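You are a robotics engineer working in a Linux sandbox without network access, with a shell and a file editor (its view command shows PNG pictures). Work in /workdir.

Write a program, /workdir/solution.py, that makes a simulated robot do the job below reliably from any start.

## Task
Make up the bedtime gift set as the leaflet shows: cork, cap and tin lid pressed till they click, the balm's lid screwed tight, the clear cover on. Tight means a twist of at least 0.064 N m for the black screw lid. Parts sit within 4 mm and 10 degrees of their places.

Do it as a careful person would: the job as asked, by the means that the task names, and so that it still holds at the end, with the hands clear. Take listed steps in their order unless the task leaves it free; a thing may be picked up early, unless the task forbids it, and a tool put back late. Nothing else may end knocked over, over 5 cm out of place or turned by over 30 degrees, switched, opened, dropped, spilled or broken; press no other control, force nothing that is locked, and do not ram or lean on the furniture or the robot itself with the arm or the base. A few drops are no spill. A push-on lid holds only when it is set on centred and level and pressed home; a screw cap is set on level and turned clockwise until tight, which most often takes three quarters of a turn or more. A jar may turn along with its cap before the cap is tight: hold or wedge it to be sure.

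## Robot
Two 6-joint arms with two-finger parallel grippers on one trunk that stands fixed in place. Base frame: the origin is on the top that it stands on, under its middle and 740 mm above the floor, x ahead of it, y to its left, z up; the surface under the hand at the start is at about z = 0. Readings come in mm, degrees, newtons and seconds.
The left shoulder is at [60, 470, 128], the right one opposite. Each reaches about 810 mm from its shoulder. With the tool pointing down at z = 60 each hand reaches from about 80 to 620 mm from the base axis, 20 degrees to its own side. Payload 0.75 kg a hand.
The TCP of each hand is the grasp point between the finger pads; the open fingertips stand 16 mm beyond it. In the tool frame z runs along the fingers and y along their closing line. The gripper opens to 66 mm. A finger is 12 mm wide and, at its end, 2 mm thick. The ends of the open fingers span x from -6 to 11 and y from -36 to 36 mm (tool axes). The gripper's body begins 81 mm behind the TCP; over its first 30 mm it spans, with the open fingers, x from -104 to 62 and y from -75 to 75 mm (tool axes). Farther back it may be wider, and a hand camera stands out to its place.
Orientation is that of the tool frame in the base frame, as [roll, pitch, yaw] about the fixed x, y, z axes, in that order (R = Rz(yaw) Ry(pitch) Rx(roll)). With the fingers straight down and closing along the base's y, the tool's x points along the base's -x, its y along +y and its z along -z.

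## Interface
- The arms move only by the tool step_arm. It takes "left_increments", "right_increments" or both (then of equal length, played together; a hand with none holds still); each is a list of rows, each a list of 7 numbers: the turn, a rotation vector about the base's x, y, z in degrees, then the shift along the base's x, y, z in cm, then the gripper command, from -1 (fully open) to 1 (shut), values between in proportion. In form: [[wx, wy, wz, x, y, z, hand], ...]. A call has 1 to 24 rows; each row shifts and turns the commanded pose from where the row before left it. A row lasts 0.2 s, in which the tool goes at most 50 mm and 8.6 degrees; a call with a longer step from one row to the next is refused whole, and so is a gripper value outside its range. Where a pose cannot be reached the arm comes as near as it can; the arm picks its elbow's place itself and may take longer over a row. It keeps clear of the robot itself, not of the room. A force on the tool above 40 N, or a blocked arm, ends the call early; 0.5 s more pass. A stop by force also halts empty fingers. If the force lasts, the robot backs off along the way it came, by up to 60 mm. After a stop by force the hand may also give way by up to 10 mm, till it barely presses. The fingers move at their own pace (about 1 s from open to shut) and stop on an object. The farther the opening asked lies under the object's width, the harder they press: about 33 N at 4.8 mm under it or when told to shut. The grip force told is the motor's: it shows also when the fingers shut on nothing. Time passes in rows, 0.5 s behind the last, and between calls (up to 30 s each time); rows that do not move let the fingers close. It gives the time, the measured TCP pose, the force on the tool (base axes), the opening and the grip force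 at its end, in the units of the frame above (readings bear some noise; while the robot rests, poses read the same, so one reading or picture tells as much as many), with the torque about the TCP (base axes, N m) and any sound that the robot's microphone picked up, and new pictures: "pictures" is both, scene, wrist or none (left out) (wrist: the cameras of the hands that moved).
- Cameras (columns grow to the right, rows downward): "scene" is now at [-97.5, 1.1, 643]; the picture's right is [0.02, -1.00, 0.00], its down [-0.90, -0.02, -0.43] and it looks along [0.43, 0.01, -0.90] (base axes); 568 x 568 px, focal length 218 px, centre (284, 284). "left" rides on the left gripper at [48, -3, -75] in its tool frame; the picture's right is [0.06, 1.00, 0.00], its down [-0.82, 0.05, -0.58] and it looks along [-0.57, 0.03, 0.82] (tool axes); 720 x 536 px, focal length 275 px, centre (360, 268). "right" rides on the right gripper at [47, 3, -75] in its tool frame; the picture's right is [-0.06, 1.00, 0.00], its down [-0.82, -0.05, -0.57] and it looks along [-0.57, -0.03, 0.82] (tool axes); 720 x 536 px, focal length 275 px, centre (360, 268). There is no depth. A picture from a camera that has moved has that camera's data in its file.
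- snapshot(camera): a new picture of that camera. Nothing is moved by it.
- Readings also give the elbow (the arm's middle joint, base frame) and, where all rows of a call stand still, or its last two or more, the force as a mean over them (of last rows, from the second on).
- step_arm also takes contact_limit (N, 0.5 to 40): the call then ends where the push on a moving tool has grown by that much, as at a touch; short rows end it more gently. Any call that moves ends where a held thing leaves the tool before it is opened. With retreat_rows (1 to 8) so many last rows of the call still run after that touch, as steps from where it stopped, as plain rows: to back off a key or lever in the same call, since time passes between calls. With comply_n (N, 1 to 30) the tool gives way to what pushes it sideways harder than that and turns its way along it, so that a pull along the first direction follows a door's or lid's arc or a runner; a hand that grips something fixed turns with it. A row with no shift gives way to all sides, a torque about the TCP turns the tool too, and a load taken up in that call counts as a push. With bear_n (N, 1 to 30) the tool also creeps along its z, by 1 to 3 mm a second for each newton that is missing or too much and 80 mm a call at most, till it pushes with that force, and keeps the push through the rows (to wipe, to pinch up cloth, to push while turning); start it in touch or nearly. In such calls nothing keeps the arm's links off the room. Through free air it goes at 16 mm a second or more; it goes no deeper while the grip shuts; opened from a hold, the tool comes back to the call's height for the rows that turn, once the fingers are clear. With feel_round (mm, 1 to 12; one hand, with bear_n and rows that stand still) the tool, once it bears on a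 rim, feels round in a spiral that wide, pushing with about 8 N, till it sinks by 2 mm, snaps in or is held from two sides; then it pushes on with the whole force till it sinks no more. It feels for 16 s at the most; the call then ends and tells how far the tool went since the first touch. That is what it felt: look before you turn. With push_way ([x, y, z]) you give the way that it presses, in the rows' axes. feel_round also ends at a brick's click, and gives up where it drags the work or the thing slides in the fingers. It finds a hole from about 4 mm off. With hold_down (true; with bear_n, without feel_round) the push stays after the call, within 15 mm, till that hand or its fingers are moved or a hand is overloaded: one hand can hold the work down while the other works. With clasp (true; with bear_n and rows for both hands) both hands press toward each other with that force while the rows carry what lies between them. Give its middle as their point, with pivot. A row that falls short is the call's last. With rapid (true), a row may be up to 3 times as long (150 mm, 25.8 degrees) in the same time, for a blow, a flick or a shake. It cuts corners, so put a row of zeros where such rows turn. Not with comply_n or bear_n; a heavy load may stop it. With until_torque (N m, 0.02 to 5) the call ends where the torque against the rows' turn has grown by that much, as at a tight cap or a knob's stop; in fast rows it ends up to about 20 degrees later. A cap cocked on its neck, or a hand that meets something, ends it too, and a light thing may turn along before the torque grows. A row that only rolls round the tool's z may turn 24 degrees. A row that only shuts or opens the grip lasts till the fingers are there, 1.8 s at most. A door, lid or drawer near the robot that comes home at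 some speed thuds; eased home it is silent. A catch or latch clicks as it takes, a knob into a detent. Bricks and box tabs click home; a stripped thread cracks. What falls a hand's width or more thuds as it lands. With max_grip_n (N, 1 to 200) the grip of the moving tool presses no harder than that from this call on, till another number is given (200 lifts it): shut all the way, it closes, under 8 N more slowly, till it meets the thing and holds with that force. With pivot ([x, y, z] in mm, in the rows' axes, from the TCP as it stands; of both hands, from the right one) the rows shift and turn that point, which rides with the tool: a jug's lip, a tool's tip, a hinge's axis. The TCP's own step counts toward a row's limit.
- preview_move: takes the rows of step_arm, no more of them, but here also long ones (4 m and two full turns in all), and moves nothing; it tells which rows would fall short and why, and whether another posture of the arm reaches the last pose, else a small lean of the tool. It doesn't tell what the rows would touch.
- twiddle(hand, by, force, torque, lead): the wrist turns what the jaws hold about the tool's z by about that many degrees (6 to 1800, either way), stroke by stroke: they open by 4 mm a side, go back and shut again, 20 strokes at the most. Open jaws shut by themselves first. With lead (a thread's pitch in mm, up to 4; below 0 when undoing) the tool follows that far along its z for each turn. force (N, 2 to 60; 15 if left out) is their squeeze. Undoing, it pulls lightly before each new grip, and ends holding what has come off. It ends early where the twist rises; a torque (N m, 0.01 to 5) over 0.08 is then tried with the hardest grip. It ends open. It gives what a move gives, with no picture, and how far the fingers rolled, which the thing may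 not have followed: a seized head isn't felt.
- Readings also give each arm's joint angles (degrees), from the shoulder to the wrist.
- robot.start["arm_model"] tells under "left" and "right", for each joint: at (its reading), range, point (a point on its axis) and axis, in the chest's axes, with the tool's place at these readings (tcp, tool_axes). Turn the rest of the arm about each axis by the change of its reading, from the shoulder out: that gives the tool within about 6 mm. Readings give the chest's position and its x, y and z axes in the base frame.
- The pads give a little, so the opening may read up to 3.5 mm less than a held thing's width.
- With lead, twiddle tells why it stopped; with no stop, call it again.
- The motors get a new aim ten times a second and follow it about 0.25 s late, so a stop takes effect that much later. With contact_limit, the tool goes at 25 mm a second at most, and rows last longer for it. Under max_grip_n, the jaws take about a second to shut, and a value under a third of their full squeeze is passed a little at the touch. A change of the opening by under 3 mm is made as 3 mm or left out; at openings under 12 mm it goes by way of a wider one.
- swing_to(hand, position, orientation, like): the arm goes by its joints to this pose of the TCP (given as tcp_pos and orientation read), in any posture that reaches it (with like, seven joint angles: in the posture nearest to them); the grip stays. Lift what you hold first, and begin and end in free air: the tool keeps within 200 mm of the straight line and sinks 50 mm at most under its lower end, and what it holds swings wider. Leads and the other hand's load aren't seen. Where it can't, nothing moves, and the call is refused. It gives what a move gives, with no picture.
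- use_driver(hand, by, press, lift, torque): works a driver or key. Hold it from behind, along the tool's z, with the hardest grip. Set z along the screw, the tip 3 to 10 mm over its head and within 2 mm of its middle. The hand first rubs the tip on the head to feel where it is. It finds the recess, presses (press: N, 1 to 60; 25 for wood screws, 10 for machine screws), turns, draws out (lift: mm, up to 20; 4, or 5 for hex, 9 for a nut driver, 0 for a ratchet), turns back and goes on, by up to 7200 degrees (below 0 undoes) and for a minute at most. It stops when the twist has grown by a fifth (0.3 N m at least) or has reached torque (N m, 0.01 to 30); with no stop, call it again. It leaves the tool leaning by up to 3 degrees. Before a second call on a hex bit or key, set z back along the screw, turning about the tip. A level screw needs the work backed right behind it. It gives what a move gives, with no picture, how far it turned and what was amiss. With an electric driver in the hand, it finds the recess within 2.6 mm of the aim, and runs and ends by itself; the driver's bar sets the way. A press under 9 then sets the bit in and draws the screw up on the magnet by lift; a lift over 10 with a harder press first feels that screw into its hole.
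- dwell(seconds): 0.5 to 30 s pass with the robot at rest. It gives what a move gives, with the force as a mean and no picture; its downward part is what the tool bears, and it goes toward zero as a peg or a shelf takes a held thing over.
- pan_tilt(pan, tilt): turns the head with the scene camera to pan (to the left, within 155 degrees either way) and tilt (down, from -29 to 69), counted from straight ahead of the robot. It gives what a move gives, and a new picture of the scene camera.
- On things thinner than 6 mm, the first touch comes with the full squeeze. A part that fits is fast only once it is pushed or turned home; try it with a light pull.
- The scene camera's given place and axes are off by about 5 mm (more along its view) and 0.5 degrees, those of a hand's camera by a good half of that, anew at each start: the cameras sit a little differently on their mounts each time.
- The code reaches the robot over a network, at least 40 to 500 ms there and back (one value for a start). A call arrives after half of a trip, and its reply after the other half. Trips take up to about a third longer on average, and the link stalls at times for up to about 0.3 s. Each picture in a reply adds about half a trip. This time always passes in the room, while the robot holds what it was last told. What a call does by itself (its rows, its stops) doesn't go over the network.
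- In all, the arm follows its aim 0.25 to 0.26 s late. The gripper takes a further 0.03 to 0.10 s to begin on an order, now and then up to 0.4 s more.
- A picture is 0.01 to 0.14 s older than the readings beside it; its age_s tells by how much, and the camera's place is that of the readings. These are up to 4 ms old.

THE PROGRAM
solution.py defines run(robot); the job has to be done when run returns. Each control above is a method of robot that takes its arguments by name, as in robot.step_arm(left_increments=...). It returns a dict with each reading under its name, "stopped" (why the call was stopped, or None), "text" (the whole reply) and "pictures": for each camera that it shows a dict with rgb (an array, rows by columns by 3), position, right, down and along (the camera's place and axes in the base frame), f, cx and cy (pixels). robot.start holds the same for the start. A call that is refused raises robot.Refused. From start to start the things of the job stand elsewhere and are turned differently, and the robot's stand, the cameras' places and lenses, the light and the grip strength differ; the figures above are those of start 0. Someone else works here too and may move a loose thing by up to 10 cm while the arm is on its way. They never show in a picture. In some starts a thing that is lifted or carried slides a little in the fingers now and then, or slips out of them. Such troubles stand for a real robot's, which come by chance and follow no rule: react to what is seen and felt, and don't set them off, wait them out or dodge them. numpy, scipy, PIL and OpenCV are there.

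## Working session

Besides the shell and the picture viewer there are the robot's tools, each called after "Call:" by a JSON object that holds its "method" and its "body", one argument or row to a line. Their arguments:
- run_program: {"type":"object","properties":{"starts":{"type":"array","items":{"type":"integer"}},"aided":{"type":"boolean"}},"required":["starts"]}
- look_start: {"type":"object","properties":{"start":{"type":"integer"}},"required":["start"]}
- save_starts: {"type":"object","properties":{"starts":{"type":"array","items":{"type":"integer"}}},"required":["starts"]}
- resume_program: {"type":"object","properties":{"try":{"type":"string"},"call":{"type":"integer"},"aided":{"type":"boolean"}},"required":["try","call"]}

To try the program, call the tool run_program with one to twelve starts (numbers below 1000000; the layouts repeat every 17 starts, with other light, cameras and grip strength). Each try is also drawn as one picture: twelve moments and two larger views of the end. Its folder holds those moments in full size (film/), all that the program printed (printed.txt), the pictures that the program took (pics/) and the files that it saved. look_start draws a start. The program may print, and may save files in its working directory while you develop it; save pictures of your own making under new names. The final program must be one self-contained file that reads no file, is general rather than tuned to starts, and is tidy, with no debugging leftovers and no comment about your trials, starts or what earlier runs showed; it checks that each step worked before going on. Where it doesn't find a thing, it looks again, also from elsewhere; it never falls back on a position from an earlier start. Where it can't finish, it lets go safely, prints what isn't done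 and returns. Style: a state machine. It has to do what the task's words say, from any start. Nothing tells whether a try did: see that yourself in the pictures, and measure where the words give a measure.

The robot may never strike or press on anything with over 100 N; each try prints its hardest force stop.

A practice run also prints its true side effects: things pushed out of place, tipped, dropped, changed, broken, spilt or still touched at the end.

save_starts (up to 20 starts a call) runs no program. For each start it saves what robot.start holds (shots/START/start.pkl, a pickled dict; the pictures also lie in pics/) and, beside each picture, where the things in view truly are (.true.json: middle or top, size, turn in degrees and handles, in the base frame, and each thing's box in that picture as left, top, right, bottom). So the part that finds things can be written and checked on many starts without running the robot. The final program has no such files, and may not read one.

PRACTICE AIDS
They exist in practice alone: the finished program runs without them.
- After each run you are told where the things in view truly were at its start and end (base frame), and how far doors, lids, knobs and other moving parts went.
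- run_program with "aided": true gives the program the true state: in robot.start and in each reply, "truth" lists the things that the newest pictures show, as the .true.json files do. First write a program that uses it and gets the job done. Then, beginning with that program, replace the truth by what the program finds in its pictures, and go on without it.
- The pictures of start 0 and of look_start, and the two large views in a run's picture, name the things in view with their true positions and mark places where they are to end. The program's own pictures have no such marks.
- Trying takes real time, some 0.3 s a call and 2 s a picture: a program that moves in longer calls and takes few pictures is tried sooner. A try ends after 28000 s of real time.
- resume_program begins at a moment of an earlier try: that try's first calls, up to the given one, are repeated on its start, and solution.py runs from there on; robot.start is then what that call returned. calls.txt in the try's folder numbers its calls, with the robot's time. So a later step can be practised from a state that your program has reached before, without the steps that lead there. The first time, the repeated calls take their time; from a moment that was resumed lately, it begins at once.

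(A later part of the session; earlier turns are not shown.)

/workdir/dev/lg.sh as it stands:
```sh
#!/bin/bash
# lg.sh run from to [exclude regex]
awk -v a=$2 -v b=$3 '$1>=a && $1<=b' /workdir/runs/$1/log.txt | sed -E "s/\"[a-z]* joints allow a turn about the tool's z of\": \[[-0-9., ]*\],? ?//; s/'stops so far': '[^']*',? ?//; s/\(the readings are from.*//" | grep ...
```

Call:
{"method": "run_program", "body": {
  "starts": [22,10,1,3,4,9],
  "aided": true
}}

```text
start 22: the program ran to its end; ended at 313 s after 77 calls; force stops 4, the hardest at 45 N; side effects: bset oil is still touched; picture: runs/019_start22/film.png
truly, at the start (base frame, mm): purple gift box base middle [284.0, -62.0, 17.0], turned -71.0 degrees; pink foam insert middle [220.0, 294.0, 22.0], turned -103.0 degrees; bath salts jar middle [439.0, -452.0, 44.0], turned -90.0 degrees; pillow mist bottle middle [440.0, -367.0, 57.0], turned -90.0 degrees; travel candle tin middle [435.0, -287.0, 36.0], turned -90.0 degrees; purple roll-on oil middle [304.0, -456.0, 47.0], turned -90.0 degrees; green roll-on oil middle [370.0, -276.0, 47.0], turned -90.0 degrees; square balm jar middle [371.0, -406.0, 35.0], turned -82.0 degrees; teal tea caddy middle [370.0, -339.0, 42.0], turned -96.0 degrees; clear gift cover middle [384.0, 256.0, 73.0], turned -103.0 degrees; cork stopper middle [239.0, -451.0, 22.0], turned 90.0 degrees; white spray cap middle [240.0, -336.0, 25.0], turned 90.0 degrees; copper tin lid middle [305.0, -281.0, 18.0], turned 90.0 degrees; black screw lid middle [300.0, -381.0, 19.0], turned 90.0 degrees; gift set leaflet middle [600.0, -30.0, 133.0], turned -90.0 degrees; gift packaging board middle [306.0, 274.0, 6.0], turned -103.0 degrees
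truly, at the end (base frame, mm): purple gift box base middle [284.0, -62.0, 17.0], turned -72.0 degrees; pink foam insert middle [220.0, 294.0, 22.0], turned -103.0 degrees; bath salts jar middle [439.0, -452.0, 44.0], turned -90.0 degrees; pillow mist bottle middle [440.0, -367.0, 57.0], turned -90.0 degrees; travel candle tin middle [435.0, -287.0, 36.0], turned -90.0 degrees; purple roll-on oil middle [304.0, -456.0, 47.0], turned -90.0 degrees; green roll-on oil middle [158.0, -209.0, 16.0], turned -61.0 degrees; square balm jar middle [371.0, -406.0, 35.0], turned -82.0 degrees; teal tea caddy middle [370.0, -339.0, 42.0], turned -96.0 degrees; clear gift cover middle [384.0, 256.0, 73.0], turned -103.0 degrees; cork stopper middle [239.0, -451.0, 22.0], turned 90.0 degrees; white spray cap middle [240.0, -336.0, 25.0], turned 90.0 degrees; copper tin lid middle [305.0, -281.0, 18.0], turned 90.0 degrees; black screw lid middle [300.0, -381.0, 19.0], turned 90.0 degrees; gift goods board middle [340.0, -366.0, 6.0], turned -90.0 degrees; gift packaging board middle [306.0, 274.0, 6.0], turned -103.0 degrees
carry: dropped
approach: the green roll-on is not where it seems to be
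grasp: the green roll-on is not between the fingers
approach: the green roll-on is not where it seems to be
grasp: the green roll-on is not between the fingers
approach: the green roll-on is not where it seems to be
stand_up: the right arm stopped: stopped in row 5 (right hand): the force on the tool passed its limit at 45 N (the readings are from after the stop); the commanded pose is now the measured one
finish: the right arm stopped: stopped in row 6 (right hand): the force on the tool passed its limit at 40 N (the readings are from after the stop); the commanded pose is now the measured one
finish: the right arm stopped: stopped in row 5 (right hand): the force on the tool passed its limit at 40 N (the readings are from after the stop); the commanded pose is now the measured one
finish: the right arm stopped: stopped in row 6 (right hand): the force on the tool passed its limit at 40 N (the readings are from after the stop); the commanded pose is now the measured one
Not done: green roll-on, tea caddy, mist bottle

start 10: the program ran to its end; ended at 354 s after 116 calls; force stops 0; side effects: none; picture: runs/019_start10/film.png
truly, at the start (base frame, mm): purple gift box base middle [246.0, 2.0, 17.0], turned -106.0 degrees; pink foam insert middle [240.0, 362.0, 22.0], turned -97.0 degrees; bath salts jar middle [428.0, -441.0, 44.0], turned -94.0 degrees; pillow mist bottle middle [434.0, -357.0, 57.0], turned -94.0 degrees; travel candle tin middle [434.0, -276.0, 36.0], turned -94.0 degrees; purple roll-on oil middle [293.0, -438.0, 47.0], turned -94.0 degrees; green roll-on oil middle [370.0, -262.0, 47.0], turned -94.0 degrees; square balm jar middle [363.0, -392.0, 35.0], turned -86.0 degrees; teal tea caddy middle [366.0, -325.0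, 42.0], turned -99.0 degrees; clear gift cover middle [407.0, 343.0, 73.0], turned -97.0 degrees; cork stopper middle [229.0, -428.0, 22.0], turned 86.0 degrees; white spray cap middle [236.0, -314.0, 25.0], turned 86.0 degrees; copper tin lid middle [305.0, -263.0, 18.0], turned 86.0 degrees; black screw lid middle [293.0, -362.0, 19.0], turned 86.0 degrees; gift goods board middle [334.0, -350.0, 6.0], turned -94.0 degrees; gift set leaflet middle [600.0, -30.0, 133.0], turned -90.0 degrees
truly, at the end (base frame, mm): purple gift box base middle [246.0, 2.0, 17.0], turned -106.0 degrees; pink foam insert middle [240.0, 362.0, 22.0], turned -97.0 degrees; bath salts jar middle [428.0, -175.0, 32.0], turned -162.0 degrees; pillow mist bottle middle [155.0, -180.0, 45.0], turned 3.0 degrees; travel candle tin middle [434.0, -276.0, 36.0], turned -94.0 degrees; purple roll-on oil middle [293.0, -438.0, 47.0], turned -94.0 degrees; green roll-on oil middle [365.0, -146.0, 35.0], turned 148.0 degrees; square balm jar middle [363.0, -392.0, 35.0], turned -86.0 degrees; teal tea caddy middle [366.0, -325.0, 42.0], turned -99.0 degrees; clear gift cover middle [407.0, 343.0, 73.0], turned -97.0 degrees; cork stopper middle [229.0, -428.0, 22.0], turned 86.0 degrees; white spray cap middle [236.0, -314.0, 25.0], turned 86.0 degrees; copper tin lid middle [305.0, -263.0, 18.0], turned 86.0 degrees; black screw lid middle [293.0, -362.0, 19.0], turned 86.0 degrees; gift packaging board middle [327.0, 352.0, 6.0], turned -97.0 degrees; gift goods board middle [334.0, -350.0, 6.0], turned -94.0 degrees
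carry: dropped
carry: dropped
carry: dropped
The gift set is made up.

start 1: the program ran to its end; ended at 132 s after 42 calls; force stops 0; side effects: none; picture: runs/019_start1/film.png
truly, at the start (base frame, mm): purple gift box base middle [303.0, 38.0, 17.0], turned -108.0 degrees; pink foam insert middle [237.0, 341.0, 22.0], turned -96.0 degrees; bath salts jar middle [433.0, -424.0, 44.0], turned -83.0 degrees; pillow mist bottle middle [423.0, -339.0, 57.0], turned -83.0 degrees; travel candle tin middle [409.0, -260.0, 36.0], turned -83.0 degrees; purple roll-on oil middle [300.0, -445.0, 47.0], turned -83.0 degrees; green roll-on oil middle [343.0, -258.0, 47.0], turned -83.0 degrees; square balm jar middle [361.0, -387.0, 35.0], turned -75.0 degrees; teal tea caddy middle [351.0, -321.0, 42.0], turned -89.0 degrees; clear gift cover middle [405.0, 324.0, 73.0], turned -96.0 degrees; cork stopper middle [235.0, -447.0, 22.0], turned 97.0 degrees; white spray cap middle [221.0, -333.0, 25.0], turned 97.0 degrees; copper tin lid middle [279.0, -271.0, 18.0], turned 97.0 degrees; black screw lid middle [286.0, -371.0, 19.0], turned 97.0 degrees; gift set leaflet middle [593.0, -53.0, 133.0], turned -90.0 degrees; gift packaging board middle [325.0, 332.0, 6.0], turned -96.0 degrees
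truly, at the end (base frame, mm): purple gift box base middle [303.0, 38.0, 17.0], turned -108.0 degrees; pink foam insert middle [237.0, 341.0, 22.0], turned -96.0 degrees; bath salts jar middle [463.0, -143.0, 21.0], turned -121.0 degrees; pillow mist bottle middle [423.0, -339.0, 57.0], turned -83.0 degrees; travel candle tin middle [409.0, -260.0, 36.0], turned -83.0 degrees; purple roll-on oil middle [300.0, -445.0, 47.0], turned -83.0 degrees; green roll-on oil middle [343.0, -258.0, 47.0], turned -83.0 degrees; square balm jar middle [361.0, -387.0, 35.0], turned -75.0 degrees; teal tea caddy middle [351.0, -321.0, 42.0], turned -89.0 degrees; clear gift cover middle [405.0, 324.0, 73.0], turned -96.0 degrees; cork stopper middle [235.0, -447.0, 22.0], turned 97.0 degrees; white spray cap middle [221.0, -333.0, 25.0], turned 97.0 degrees; copper tin lid middle [279.0, -271.0, 18.0], turned 97.0 degrees; black screw lid middle [286.0, -371.0, 19.0], turned 97.0 degrees; gift goods board middle [324.0, -351.0, 6.0], turned -83.0 degrees; gift packaging board middle [325.0, 332.0, 6.0], turned -96.0 degrees
carry: dropped
approach: no grip on the salts jar leaves room for the hand
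approach: no grip on the salts jar leaves room for the hand
approach: no grip on the salts jar leaves room for the hand
approach: no grip on the salts jar leaves room for the hand
approach: no grip on the salts jar leaves room for the hand
approach: no grip on the salts jar leaves room for the hand
Not done: salts jar, green roll-on, balm jar

start 3: the program ran to its end; ended at 180 s after 46 calls; force stops 0; side effects: none; picture: runs/019_start3/film.png
truly, at the start (base frame, mm): purple gift box base middle [294.0, -63.0, 17.0], turned -69.0 degrees; pink foam insert middle [201.0, 244.0, 22.0], turned -87.0 degrees; bath salts jar middle [429.0, -433.0, 44.0], turned -87.0 degrees; pillow mist bottle middle [425.0, -348.0, 57.0], turned -87.0 degrees; travel candle tin middle [417.0, -269.0, 36.0], turned -87.0 degrees; purple roll-on oil middle [294.0, -444.0, 47.0], turned -87.0 degrees; green roll-on oil middle [351.0, -262.0, 47.0], turned -87.0 degrees; square balm jar middle [359.0, -391.0, 35.0], turned -79.0 degrees; teal tea caddy middle [354.0, -325.0, 42.0], turned -93.0 degrees; clear gift cover middle [369.0, 254.0, 73.0], turned -87.0 degrees; cork stopper middle [229.0, -442.0, 22.0], turned 93.0 degrees; white spray cap middle [224.0, -327.0, 25.0], turned 93.0 degrees; copper tin lid middle [286.0, -270.0, 18.0], turned 93.0 degrees; black screw lid middle [286.0, -370.0, 19.0], turned 93.0 degrees; gift goods board middle [325.0, -353.0, 6.0], turned -87.0 degrees; gift packaging board middle [289.0, 249.0, 6.0], turned -87.0 degrees
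truly, at the end (base frame, mm): purple gift box base middle [294.0, -63.0, 17.0], turned -69.0 degrees; pink foam insert middle [201.0, 244.0, 22.0], turned -87.0 degrees; bath salts jar middle [429.0, -433.0, 44.0], turned -87.0 degrees; pillow mist bottle middle [425.0, -348.0, 57.0], turned -87.0 degrees; travel candle tin middle [417.0, -269.0, 36.0], turned -87.0 degrees; purple roll-on oil middle [166.0, -77.0, 11.0], turned -21.0 degrees; green roll-on oil middle [351.0, -262.0, 47.0], turned -87.0 degrees; square balm jar middle [359.0, -391.0, 35.0], turned -79.0 degrees; teal tea caddy middle [354.0, -325.0, 42.0], turned -93.0 degrees; clear gift cover middle [369.0, 254.0, 73.0], turned -87.0 degrees; cork stopper middle [229.0, -442.0, 22.0], turned 93.0 degrees; white spray cap middle [224.0, -327.0, 25.0], turned 93.0 degrees; copper tin lid middle [286.0, -270.0, 18.0], turned 93.0 degrees; black screw lid middle [286.0, -370.0, 19.0], turned 93.0 degrees; gift goods board middle [325.0, -353.0, 6.0], turned -87.0 degrees; gift packaging board middle [289.0, 249.0, 6.0], turned -87.0 degrees
carry: dropped
approach: no grip on the purple roll-on leaves room for the hand
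approach: no grip on the purple roll-on leaves room for the hand
approach: no grip on the purple roll-on leaves room for the hand
approach: no grip on the purple roll-on leaves room for the hand
approach: no grip on the purple roll-on leaves room for the hand
approach: no grip on the purple roll-on leaves room for the hand
Not done: purple roll-on, green roll-on, tea caddy

start 4: the program ran to its end; ended at 294 s after 72 calls; force stops 0; side effects: bset base is still touched; picture: runs/019_start4/film.png
truly, at the start (base frame, mm): purple gift box base middle [317.0, 28.0, 17.0], turned -95.0 degrees; pink foam insert middle [275.0, 328.0, 22.0], turned -92.0 degrees; bath salts jar middle [431.0, -456.0, 44.0], turned -95.0 degrees; pillow mist bottle middle [438.0, -371.0, 57.0], turned -95.0 degrees; travel candle tin middle [439.0, -291.0, 36.0], turned -95.0 degrees; purple roll-on oil middle [296.0, -449.0, 47.0], turned -95.0 degrees; green roll-on oil middle [376.0, -276.0, 47.0], turned -95.0 degrees; square balm jar middle [367.0, -405.0, 35.0], turned -87.0 degrees; teal tea caddy middle [370.0, -338.0, 42.0], turned -100.0 degrees; clear gift cover middle [443.0, 323.0, 73.0], turned -92.0 degrees; cork stopper middle [231.0, -439.0, 22.0], turned 85.0 degrees; white spray cap middle [241.0, -324.0, 25.0], turned 85.0 degrees; copper tin lid middle [310.0, -275.0, 18.0], turned 85.0 degrees; black screw lid middle [297.0, -374.0, 19.0], turned 85.0 degrees; gift set leaflet middle [600.0, -30.0, 133.0], turned -90.0 degrees; gift goods board middle [338.0, -363.0, 6.0], turned -95.0 degrees
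truly, at the end (base frame, mm): purple gift box base middle [262.0, -488.0, 246.0], turned 14.0 degrees; pink foam insert middle [275.0, 328.0, 22.0], turned -92.0 degrees; bath salts jar middle [431.0, -456.0, 44.0], turned -95.0 degrees; pillow mist bottle middle [438.0, -371.0, 57.0], turned -95.0 degrees; travel candle tin middle [439.0, -291.0, 36.0], turned -95.0 degrees; purple roll-on oil middle [430.0, -198.0, 11.0], turned -116.0 degrees; green roll-on oil middle [360.0, -319.0, 23.0], turned -20.0 degrees; square balm jar middle [367.0, -405.0, 35.0], turned -87.0 degrees; teal tea caddy middle [369.0, -454.0, 26.0], turned -40.0 degrees; clear gift cover middle [443.0, 323.0, 73.0], turned -92.0 degrees; cork stopper middle [231.0, -439.0, 22.0], turned 85.0 degrees; white spray cap middle [241.0, -324.0, 25.0], turned 85.0 degrees; copper tin lid middle [310.0, -275.0, 18.0], turned 85.0 degrees; black screw lid middle [297.0, -374.0, 19.0], turned 85.0 degrees; gift goods board middle [338.0, -363.0, 6.0], turned -95.0 degrees; gift packaging board middle [363.0, 325.0, 6.0], turned -92.0 degrees
carry: dropped
carry: dropped
approach: no grip on the purple roll-on leaves room for the hand
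grasp: the fingers have missed the purple roll-on
grasp: the fingers have missed the purple roll-on
grasp: the fingers have missed the purple roll-on
grasp: the fingers have missed the purple roll-on
grasp: the fingers have missed the purple roll-on
Not done: purple roll-on, balm jar

start 9: the program ran to its end; ended at 286 s after 96 calls; force stops 0; side effects: none; picture: runs/019_start9/film.png
truly, at the start (base frame, mm): purple gift box base middle [256.0, -53.0, 17.0], turned -95.0 degrees; pink foam insert middle [208.0, 228.0, 22.0], turned -92.0 degrees; bath salts jar middle [429.0, -426.0, 44.0], turned -87.0 degrees; pillow mist bottle middle [425.0, -341.0, 57.0], turned -87.0 degrees; travel candle tin middle [416.0, -262.0, 36.0], turned -87.0 degrees; purple roll-on oil middle [294.0, -438.0, 47.0], turned -87.0 degrees; green roll-on oil middle [351.0, -255.0, 47.0], turned -87.0 degrees; square balm jar middle [359.0, -385.0, 35.0], turned -79.0 degrees; teal tea caddy middle [354.0, -318.0, 42.0], turned -93.0 degrees; clear gift cover middle [375.0, 222.0, 73.0], turned -92.0 degrees; cork stopper middle [229.0, -436.0, 22.0], turned 93.0 degrees; white spray cap middle [224.0, -321.0, 25.0], turned 93.0 degrees; copper tin lid middle [286.0, -263.0, 18.0], turned 93.0 degrees; black screw lid middle [286.0, -363.0, 19.0], turned 93.0 degrees; gift goods board middle [325.0, -346.0, 6.0], turned -87.0 degrees; gift packaging board middle [295.0, 225.0, 6.0], turned -92.0 degrees
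truly, at the end (base frame, mm): purple gift box base middle [256.0, -53.0, 17.0], turned -95.0 degrees; pink foam insert middle [208.0, 228.0, 22.0], turned -92.0 degrees; bath salts jar middle [429.0, -426.0, 44.0], turned -87.0 degrees; pillow mist bottle middle [425.0, -341.0, 57.0], turned -87.0 degrees; travel candle tin middle [416.0, -262.0, 36.0], turned -87.0 degrees; purple roll-on oil middle [388.0, -146.0, 35.0], turned -147.0 degrees; green roll-on oil middle [351.0, -255.0, 47.0], turned -87.0 degrees; square balm jar middle [359.0, -385.0, 35.0], turned -79.0 degrees; teal tea caddy middle [453.0, 21.0, 14.0], turned -155.0 degrees; clear gift cover middle [375.0, 222.0, 73.0], turned -92.0 degrees; cork stopper middle [229.0, -436.0, 22.0], turned 93.0 degrees; white spray cap middle [225.0, -321.0, 25.0], turned 92.0 degrees; copper tin lid middle [286.0, -263.0, 18.0], turned 93.0 degrees; black screw lid middle [286.0, -363.0, 19.0], turned 93.0 degrees; gift goods board middle [325.0, -346.0, 6.0], turned -87.0 degrees; gift packaging board middle [295.0, 225.0, 6.0], turned -92.0 degrees
carry: dropped
carry: dropped
carry: dropped
approach: no grip on the tea caddy leaves room for the hand
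approach: no grip on the tea caddy leaves room for the hand
approach: no grip on the tea caddy leaves room for the hand
approach: no grip on the tea caddy leaves room for the hand
approach: no grip on the tea caddy leaves room for the hand
approach: no grip on the tea caddy leaves room for the hand
Not done: tea caddy
```

```bash
cd /workdir; X="fit (box|.*board|foam|fingers|tin|candle|spray|cork|screw|balm|tea|salts|mist|cover)|CHECKP|STATE recover|search (box|cork|.*lid|.*jar|tea|candle|spray|mist)"; W=170 dev/lg.sh 019_start22 20 75 "$X|purple" | head -75
```

```text
 20 102 DROP green roll-on [425. -60. 0.]
 20 102 TROUBLE carry dropped
 22 104 STATE approach green roll-on
 22 104 truly green roll-on ([391.0, -81.0, 28.0], -82.0, 55, [-4.0, 60.0])
 23 106 search green roll-on w0.40 s0.40 v0.92 [378.16 -86.67 -0.49]
 23 106 search green roll-on w0.57 s0.59 v0.76 [386.5 -78.73 -3.18]
 23 106 righting right False 5.83 [155. -210. 0. 0. 0. 30.] 0.00 [48.48 40.73 68.03 1.24 71.1 23.76] [66.77 2.05 131.03 1.29 46.64 35.47]
 24 113 fit green roll-on BAD s0.36 v0.95 u6 [0.21 -0.45 -0.16 0.01 -0.01 0.94]
 24 113 search green roll-on w0.40 s0.46 v0.89 [388.7 -79.01 -5.48]
 25 118 search green roll-on w0.44 s0.45 v0.84 [375.66 -86.93 0.39]
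 25 118 search green roll-on w0.55 s0.56 v0.85 [385.82 -79.58 -1.63]
 25 118 righting right False 5.34 [155. -210. 0. 0. 0. 30.] 0.00 [48.38 40.51 68.36 1.37 70.95 23.38] [66.61 1.97 131.05 1.42 46.65 35.16]
 26 124 fit green roll-on BAD s0.33 v0.95 u1 [0.27 -0.18 -0.1 0.01 0.01 0.34]
 26 124 search green roll-on w0.37 s0.40 v0.95 [388.01 -81.61 -2.66]
 27 130 search green roll-on w0.47 s0.47 v0.85 [375.3 -86.71 -0.3]
 27 130 search green roll-on w0.54 s0.55 v0.82 [386.26 -79.28 -2.06]
 27 130 righting right False 5.34 [155. -210. 0. 0. 0. 30.] 0.00 [48.33 40.64 68.09 1.45 71.09 23.49] [66.57 2.03 130.96 1.52 46.72 35.1]
 28 136 fit green roll-on BAD s0.36 v0.94 u0 [-0.03 -0.1 -0.22 0.02 0.03 0.13]
 28 136 search green roll-on w0.38 s0.45 v0.90 [388.27 -78.85 -5.69]
 29 142 search green roll-on w0.46 s0.46 v0.83 [375.62 -86.98 -0.14]
 29 142 search green roll-on w0.54 s0.55 v0.83 [386.4 -79.36 -2.16]
 29 142 righting right False 5.85 [155. -210. 0. 0. 0. 30.] 0.00 [48.29 40.7 68.02 1.42 71.09 23.43] [66.56 2.1 130.93 1.47 46.71 35.16]
 30 149 fit green roll-on BAD s0.33 v0.95 u1 [-0.07 -0.26 -0.15 0.02 0.01 0.45]
 30 149 search green roll-on w0.30 s0.31 v1.00 [379.64 -81.87 -1.47]
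 30 149 search green roll-on w0.38 s0.39 v0.94 [386.95 -79.93 -2.23]
 30 149 TROUBLE approach the green roll-on is not where it seems to be
 32 153 STATE approach green roll-on
 32 153 truly green roll-on ([391.0, -81.0, 28.0], -82.0, 55, [-4.0, 60.0])
 33 156 search green roll-on w0.31 s0.33 v1.00 [397.73 -75.94 -0.87]
 33 156 search green roll-on w0.54 s0.54 v0.85 [385.9 -79.73 -1.27]
 33 156 righting right False 6.73 [155. -210. 0. 0. 0. 30.] 0.00 [48.61 39.71 69.87 1.26 70.06 -155.99] [67.3 1.56 131.69 1.21 46.38 -143.91]
 35 167 fit green roll-on ok s0.48 v0.80 u12 [-1.64 0.42 -0.02 0.01 0. 0.98]
 35 167 search green roll-on w0.47 s0.49 v0.79 [383.94 -80.66 -0.89]
 35 167 STATE grasp green roll-on
 36 172 fit green roll-on BAD s0.36 v0.82 u18 [-0.81 1.25 1.32 -0.18 -0.16 -0.61]
 36 172 TROUBLE grasp the green roll-on is not between the fingers
 38 174 STATE approach green roll-on
 38 174 truly green roll-on ([391.0, -81.0, 28.0], -82.0, 55, [-4.0, 60.0])
 40 181 search green roll-on w0.43 s0.43 v0.84 [375.23 -86.62 0.07]
 40 181 search green roll-on w0.58 s0.59 v0.80 [386.07 -79.23 -2.27]
 40 181 righting right False 8.35 [155. -210. 0. 0. 0. 30.] 0.00 [48.37 40.77 67.93 1.45 71.22 23.17] [66.59 2.17 130.87 1.5 46.82 35.27]
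 41 186 fit green roll-on BAD s0.34 v0.95 u2 [0.09 -0.55 -0.2 0.03 0.02 0.35]
 41 186 search green roll-on w0.31 s0.32 v1.00 [378.97 -81.6 -0.59]
 41 186 search green roll-on w0.39 s0.44 v0.89 [388.13 -79.36 -5.21]
 42 190 search green roll-on w0.57 s0.58 v0.82 [385.98 -79.58 -1.7]
 42 190 righting right False 8.35 [155. -210. 0. 0. 0. 30.] 0.00 [48.32 40.69 68.07 1.47 71.1 23.3] [66.56 2.16 130.9 1.5 46.76 35.22]
 43 195 fit green roll-on BAD s0.33 v0.94 u0 [0.11 -0.27 -0.12 0.02 0.01 0.17]
 43 195 search green roll-on w0.31 s0.32 v1.00 [379.36 -81.63 -1.47]
 43 195 search green roll-on w0.40 s0.46 v0.90 [388.18 -79.14 -5.62]
 44 200 search green roll-on w0.44 s0.47 v0.87 [375.31 -87.15 -0.23]
 44 200 search green roll-on w0.55 s0.56 v0.83 [385.72 -79.93 -1.62]
 44 200 righting right False 8.36 [155. -210. 0. 0. 0. 30.] 0.00 [48.29 40.6 68.22 1.52 71.05 23.49] [66.54 2.17 130.89 1.57 46.79 35.14]
 45 205 fit green roll-on BAD s0.32 v0.94 u2 [0.41 -0.04 -0.11 0.01 0.01 0.53]
 45 205 search green roll-on w0.38 s0.39 v0.94 [386.57 -80.13 -1.81]
 46 209 search green roll-on w0.43 s0.43 v0.87 [375.31 -87.25 0.2]
 46 209 search green roll-on w0.56 s0.57 v0.82 [386.24 -79.73 -1.63]
 46 209 righting right False 8.36 [155. -210. 0. 0. 0. 30.] 0.00 [48.26 40.72 68.01 1.55 71.14 23.38] [66.54 2.2 130.88 1.61 46.79 35.09]
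 47 215 fit green roll-on BAD s0.34 v0.95 u0 [0.09 -0.04 -0.2 0.02 0.02 0.14]
 47 215 search green roll-on w0.41 s0.46 v0.95 [388.95 -81.41 -4.6]
 47 215 TROUBLE approach the green roll-on is not where it seems to be
 49 219 STATE approach green roll-on
 49 219 truly green roll-on ([391.0, -81.0, 28.0], -82.0, 55, [-4.0, 60.0])
 50 222 search green roll-on w0.31 s0.32 v1.00 [397.29 -76.33 -0.98]
 50 222 search green roll-on w0.54 s0.54 v0.83 [386.05 -79.64 -1.61]
 50 222 righting right False 9.75 [155. -210. 0. 0. 0. 30.] 0.00 [48.59 39.76 69.8 1.37 70.05 -156.56] [67.25 1.6 131.7 1.31 46.36 -143.9]
 52 231 fit green roll-on ok s0.47 v0.79 u12 [-2.06 0.44 0.01 0.02 0.02 0.48]
 52 231 search green roll-on w0.33 s0.34 v1.00 [386.21 -81.18 0.15]
 52 231 search green roll-on w0.35 s0.35 v0.86 [372.26 -85.58 0.37]
 52 231 STATE grasp green roll-on
 53 235 fit green roll-on BAD s0.34 v0.81 u10 [-0.83 -0.11 1.42 -0.03 -0.2 0.22]
 53 235 TROUBLE grasp the green roll-on is not between the fingers
 55 238 STATE approach green roll-on
 55 238 truly green roll-on ([391.0, -81.0, 28.0], -82.0, 55, [-4.0, 60.0])
 57 244 search green roll-on w0.46 s0.47 v0.87 [374.77 -86.54 -0.42]
 57 244 search green roll-on w0.55 s0.57 v0.83 [385.66 -79.54 -2.02]
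```

```bash
cd /workdir; X="fit (box|.*board|foam|fingers|tin|candle|spray|cork|screw|balm|salts|cover)|CHECKP|STATE (recover|grasp)|search (box|cork|.*lid|.*jar|candle|spray)|search .* w0.[34]|grip err"; W=165 dev/lg.sh 019_start4 19 60 "$X" | head -64
```

```text
 20 101 DROP tea caddy [395. -180. 0.]
 20 101 TROUBLE carry dropped
 22 103 STATE approach tea caddy
 22 103 truly tea caddy ([389.0, -178.0, 30.0], -102.0, 0, [0.0, 60.0])
 23 107 fit mist bottle ok s0.66 v0.68 u2 [-1. -0.04 -0.45 0.06 -0.07 -0.09]
 23 107 fit green roll-on ok s0.67 v1.00 u4 [-0.08 0.35 -0.68 -0.05 0.05 0.]
 23 107 search tea caddy w0.60 s0.62 v1.00 [391.57 -176.95 -1.76]
 23 107 plan right tea caddy cost 2.21 yaw 79.06 85.23 lean 0.02 spin 0.00 stretch 0.88
 24 115 fit tea caddy ok s0.60 v1.00 u1 [-0.48 0.33 -0.17 0.06 -0. -0.14]
 25 119 fit tea caddy ok s0.65 v1.00 u8 [-0.38 0.78 0.04 0.42 0.02 -0.24]
 26 122 closed 38.90 of 40 force 33.00
 27 124 fit tea caddy ok s0.62 v1.00 u3 [-0.43 0.17 1.08 0.28 -0.18 0.11]
 27 124 in hand vs plan [0.21 -0.44 0.14 -0.15 0.69 0.09] width 38.90
 27 124 STATE carry tea caddy
 27 124 DONE tea caddy 1 ([387.0, -177.0, 54.0], -101.0, 0, [24.0, 84.0])
 29 130 STATE choose tea caddy
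 29 130 STATE approach purple roll-on
 29 130 truly purple roll-on ([296.0, -449.0, 47.0], -95.0, 0, [12.0, 82.0])
 29 130 plan right purple roll-on cost 2.01 yaw 10.31 55.26 lean 0.02 spin 45.00 stretch 0.89
 30 135 fit mist bottle ok s0.74 v0.60 u2 [-0.97 0.94 0.31 0.2 0.16 0.11]
 30 135 fit purple roll-on BAD s0.21 v1.00 u1 [0.11 0.15 -0.07 0.13 0.02 -0.01]
 31 140 fit mist bottle ok s0.67 v1.00 u0 [-0. 0. 0.02 0.02 -0.03 0.]
 31 140 fit green roll-on BAD s0.42 v0.21 u16 wide [6.34 -19.05 -0.07 -0.02 -0.01 0.24]
 31 140 fit tea caddy BAD s0.06 v0.75 u0 [-1.43 -0.28 -0.05 0. 0. 0.47]
 31 140 search purple roll-on w0.71 s0.80 v1.00 [302.74 -450.68 7.56]
 31 140 search tea caddy w0.60 s0.62 v0.94 [383.19 -454.58 9.67]
 31 140 search tea caddy w0.59 s0.62 v1.00 [374.35 -455.37 9.22]
 31 140 plan right purple roll-on cost 2.01 yaw 10.44 55.25 lean 0.14 spin 45.00 stretch 0.89
 32 159 fit mist bottle ok s0.79 v0.59 u3 [0.4 0.72 0.77 0.23 -0.01 0.]
 32 159 fit purple roll-on ok s0.70 v1.00 u10 [-0.95 0.59 -0.75 -0.01 -0.03 -0.03]
 32 159 fit tea caddy ok s0.69 v1.00 u1 wide [0.35 1.33 -0.2 0.02 -0. 2.37]
 33 162 fit purple roll-on ok s0.54 v1.00 u3 [0.11 0.29 -0.07 -0.22 0.17 0.]
 34 165 closed 20.80 of 21.50 force 33.10
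 35 167 fit purple roll-on ok s0.55 v0.93 u5 [-0.56 -0.05 0.77 0.33 0.44 0.]
 35 167 in hand vs plan [0.09 0.25 0.17 0.34 -0.42 -0.] width 20.80
 35 167 STATE carry purple roll-on
 38 175 DROP purple roll-on [395. -180. 0.]
 38 175 TROUBLE carry dropped
 40 178 STATE approach purple roll-on
 40 178 truly purple roll-on ([430.0, -198.0, 11.0], -116.0, 90, [-3.0, 25.0])
 41 181 fit mist bottle ok s0.71 v0.68 u2 [-0.17 -0.21 -0.28 0.07 -0.16 -0.03]
 41 181 fit green roll-on BAD s0.06 v1.00 u0 [-0.36 -0.14 0.05 -0. 0.01 -0.01]
 41 181 search purple roll-on w0.78 s0.83 v0.65 [347.05 -77.29 6.34]
 41 181 righting right False 12.47 [275. -150. 0. 0. 0. 30.] 15.00 [57.55 29.75 87.97 -15.24 57.31 -109.91] [58.47 12.16 118.49 -11.12 37.68 -143.51]
 42 191 fit purple roll-on ok s0.59 v0.96 u2 wide [1.56 6.13 -0.07 -0.01 0.13 0.01]
 43 198 fit purple roll-on ok s0.50 v0.83 u1 wide [-5.23 -2.3 -0.02 0. -0.01 -0.05]
 43 198 TROUBLE approach no grip on the purple roll-on leaves room for the hand
 45 201 STATE approach purple roll-on
 45 201 truly purple roll-on ([430.0, -198.0, 11.0], -116.0, 90, [-3.0, 25.0])
 45 201 righting right False 8.58 [275. -150. 0. 0. 0. 30.] 15.00 [57.61 30.35 86.69 -14.91 58.14 69.91] [58.12 12.6 117.51 -10.77 38.28 35.89]
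 46 208 fit purple roll-on ok s0.45 v0.77 u29 [-0.33 2.95 -0.08 -0.01 -0.08 0.11]
 47 211 fit purple roll-on ok s0.45 v0.64 u22 [0.21 2.09 -0.55 -0.08 0.02 0.15]
 48 214 closed 2.60 of 22.00 force 33.10
 48 214 TROUBLE grasp the fingers have missed the purple roll-on
 50 217 STATE approach purple roll-on
 50 217 truly purple roll-on ([430.0, -198.0, 11.0], -116.0, 90, [-3.0, 25.0])
 50 217 righting right False 11.61 [275. -150. 0. 0. 0. 30.] 15.00 [57.89 31.02 85.46 -15.1 58.78 69.9] [58.46 12.78 117.13 -11.19 38.53 36.4]
 51 221 fit purple roll-on BAD s0.42 v0.52 u1 wide [-4.48 3.32 -0.05 -0. 0. -0.64]
 51 221 search purple roll-on w0.58 s0.64 v0.59 [373.37 -38.08 6.39]
 51 221 righting right False 8.59 [245. -150. 0. 0. 0. 90.] 15.00 [49.66 30.65 85.94 10.95 52.01 -39.36] [63.94 24.5 97.91 -5.76 72.39 155.99]
 52 232 fit purple roll-on ok s0.56 v0.63 u1 wide [0.14 0.76 0.03 0. 0. 3.3]
 52 232 righting right False 10.73 [245. -150. 0. 0. 0. 90.] 0.00 [52.69 39.49 68.74 0.72 72.78 -34.06] [60.5 16.11 110.33 0.98 54.56 149.65]
 53 236 fit purple roll-on ok s0.58 v0.68 u1 [0.76 0.39 -0.01 0.01 0.01 -0.03]
 54 240 fit purple roll-on ok s0.48 v0.62 u1 [0.2 -0.34 -0.37 0. 0.01 -0.06]
```

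```bash
cd /workdir; for r in 10 9 1 3; do echo "== $r"; awk '/DROP/{p=1} p' runs/019_start$r/log.txt | grep -E "DROP|truly|righting|DONE|search .* w0.[5-9]|in hand" | sed -E 's/ +/ /g; s/\[ /[/g; s/ \]/]/g' | cut -c1-105 | awk '{k=$3$4$5$6$7; if(k!=last)print; last=k}' | head -$([ $r = 10 ] && echo 30 || echo 7); done
```

```text
== 10
 21 94 DROP mist bottle [395. -150. 0.]
 23 96 truly mist bottle ([366.0, -98.0, 16.0], -154.0, 90, [-5.0, 38.0])
 24 99 search mist bottle w0.62 s0.63 v1.00 [369.92 -102.47 1.09]
 24 99 righting right True 5.71 [155. -180. 0. -0. -0. -150.] 30.00 [60.03 44.31 65.1 -21.16 88.87 -49.44
 31 118 in hand vs plan [0.73 0.08 -0.3 -0.09 0.44 0.16] width 30.80
 34 128 truly mist bottle ([155.0, -179.0, 45.0], 3.0, 0, [0.0, 90.0])
 41 148 in hand vs plan [0.05 0.14 0.46 0.13 0.13 -0.] width 31.00
 41 148 DONE mist bottle 1 ([157.0, -178.0, 70.0], 3.0, 0, [25.0, 115.0])
 43 153 truly green roll-on ([370.0, -262.0, 47.0], -94.0, 0, [12.0, 82.0])
 51 171 in hand vs plan [0.32 0.6 3.91 2.74 0.91 -1.05] width 21.00
 54 178 DROP green roll-on [395. -150. 0.]
 56 181 truly green roll-on ([431.0, -105.0, 11.0], -37.0, 90, [-4.0, 26.0])
 57 183 search green roll-on w0.71 s0.72 v1.00 [433.16 -108.04 -1.94]
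 57 183 righting right False 6.90 [365. -150. 0. 0. 0. 90.] 15.00 [42.77 32.92 82.69 6.04 49.44 -10.8] [4
 61 195 in hand vs plan [2.84 -0.05 3.04 0.02 0.27 0.06] width 20.50
 64 202 truly green roll-on ([364.0, -148.0, 11.0], 0.0, 90, [-4.0, 26.0])
 64 202 righting right True 5.94 [365. -150. 0. 0. 0. -60.] 30.00 [54.95 45.42 64.07 -13.64 95.29 -31.91]
 68 214 in hand vs plan [0.82 0.07 1.44 0.04 -0.32 -0.07] width 20.50
 72 225 truly green roll-on ([365.0, -145.0, 35.0], 148.0, 0, [0.0, 70.0])
 78 241 in hand vs plan [-0.26 0.12 1.71 0.62 0.33 -0.] width 20.50
 78 241 DONE green roll-on 1 ([366.0, -145.0, 60.0], 148.0, 1, [25.0, 96.0])
 80 246 truly salts jar ([428.0, -441.0, 44.0], -94.0, 0, [12.0, 76.0])
 86 261 in hand vs plan [0.56 0.04 0.8 -0.14 0.09 -0.02] width 41.00
 89 270 DROP salts jar [395. -60. 0.]
 91 272 truly salts jar ([435.0, -37.0, 21.0], -56.0, 90, [-8.0, 50.0])
 92 275 search salts jar w0.74 s0.74 v1.00 [436.14 -40.16 0.13]
 92 275 righting right False 7.36 [425. -90. 0. 0. 0. 150.] 15.00 [49.59 39.89 67.92 -2.24 57.75 18.82] [
 96 290 in hand vs plan [1.61 -0.02 0.33 -0.03 -0.13 -0.07] width 41.00
 99 299 truly salts jar ([423.0, -89.0, 21.0], 61.0, 90, [-9.0, 51.0])
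 99 299 righting right True 7.88 [425. -180. 0. 0. 0. -30.] 38.00 [60.11 40.25 74.84 -37.8 70.57 107.05] 
== 9
 20 116 DROP purple roll-on [395. -90. 0.]
 22 118 truly purple roll-on ([429.0, -74.0, 11.0], -74.0, 90, [-3.0, 25.0])
 24 129 search purple roll-on w0.67 s0.69 v0.81 [437.44 -74.03 -3.01]
 24 129 righting right False 8.43 [395. -90. 0. -0. -0. -90.] 15.00 [49.51 38.67 73.1 -10.81 57.2 -139.52
 31 153 in hand vs plan [-0.14 0.02 0.61 -0.06 -0.61 0.25] width 20.40
 34 163 truly purple roll-on ([389.0, -91.0, 11.0], -180.0, 90, [-4.0, 26.0])
 34 163 righting right True 10.60 [395. -150. 0. 0. 0. -30.] 38.00 [35.71 24.96 106.06 53.04 39.27 -93.41
== 1
 22 95 DROP salts jar [395. -150. 0.]
 24 97 truly salts jar ([463.0, -143.0, 21.0], -121.0, 90, [-3.0, 45.0])
 25 100 search salts jar w0.81 s0.82 v1.00 [462.35 -137.73 1.23]
 28 109 truly salts jar ([463.0, -143.0, 21.0], -121.0, 90, [-3.0, 45.0])
== 3
 20 104 DROP purple roll-on [155. -120. 0.]
 22 106 truly purple roll-on ([166.0, -77.0, 11.0], -21.0, 90, [-4.0, 26.0])
 23 109 search purple roll-on w0.63 s0.66 v0.69 [256.8 -149.46 6.17]
 23 109 righting right False 9.57 [155. -180. 0. 0. 0. 30.] 15.00 [64.81 19.79 105.54 -16.33 65.91 -39.18
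 27 127 truly purple roll-on ([166.0, -77.0, 11.0], -21.0, 90, [-4.0, 26.0])
 27 127 righting right False 15.58 [155. -180. 0. 0. 0. 30.] 15.00 [63.83 19.82 105.29 -16.45 65.94 -40.1
 31 137 truly purple roll-on ([166.0, -77.0, 11.0], -21.0, 90, [-4.0, 26.0])
```

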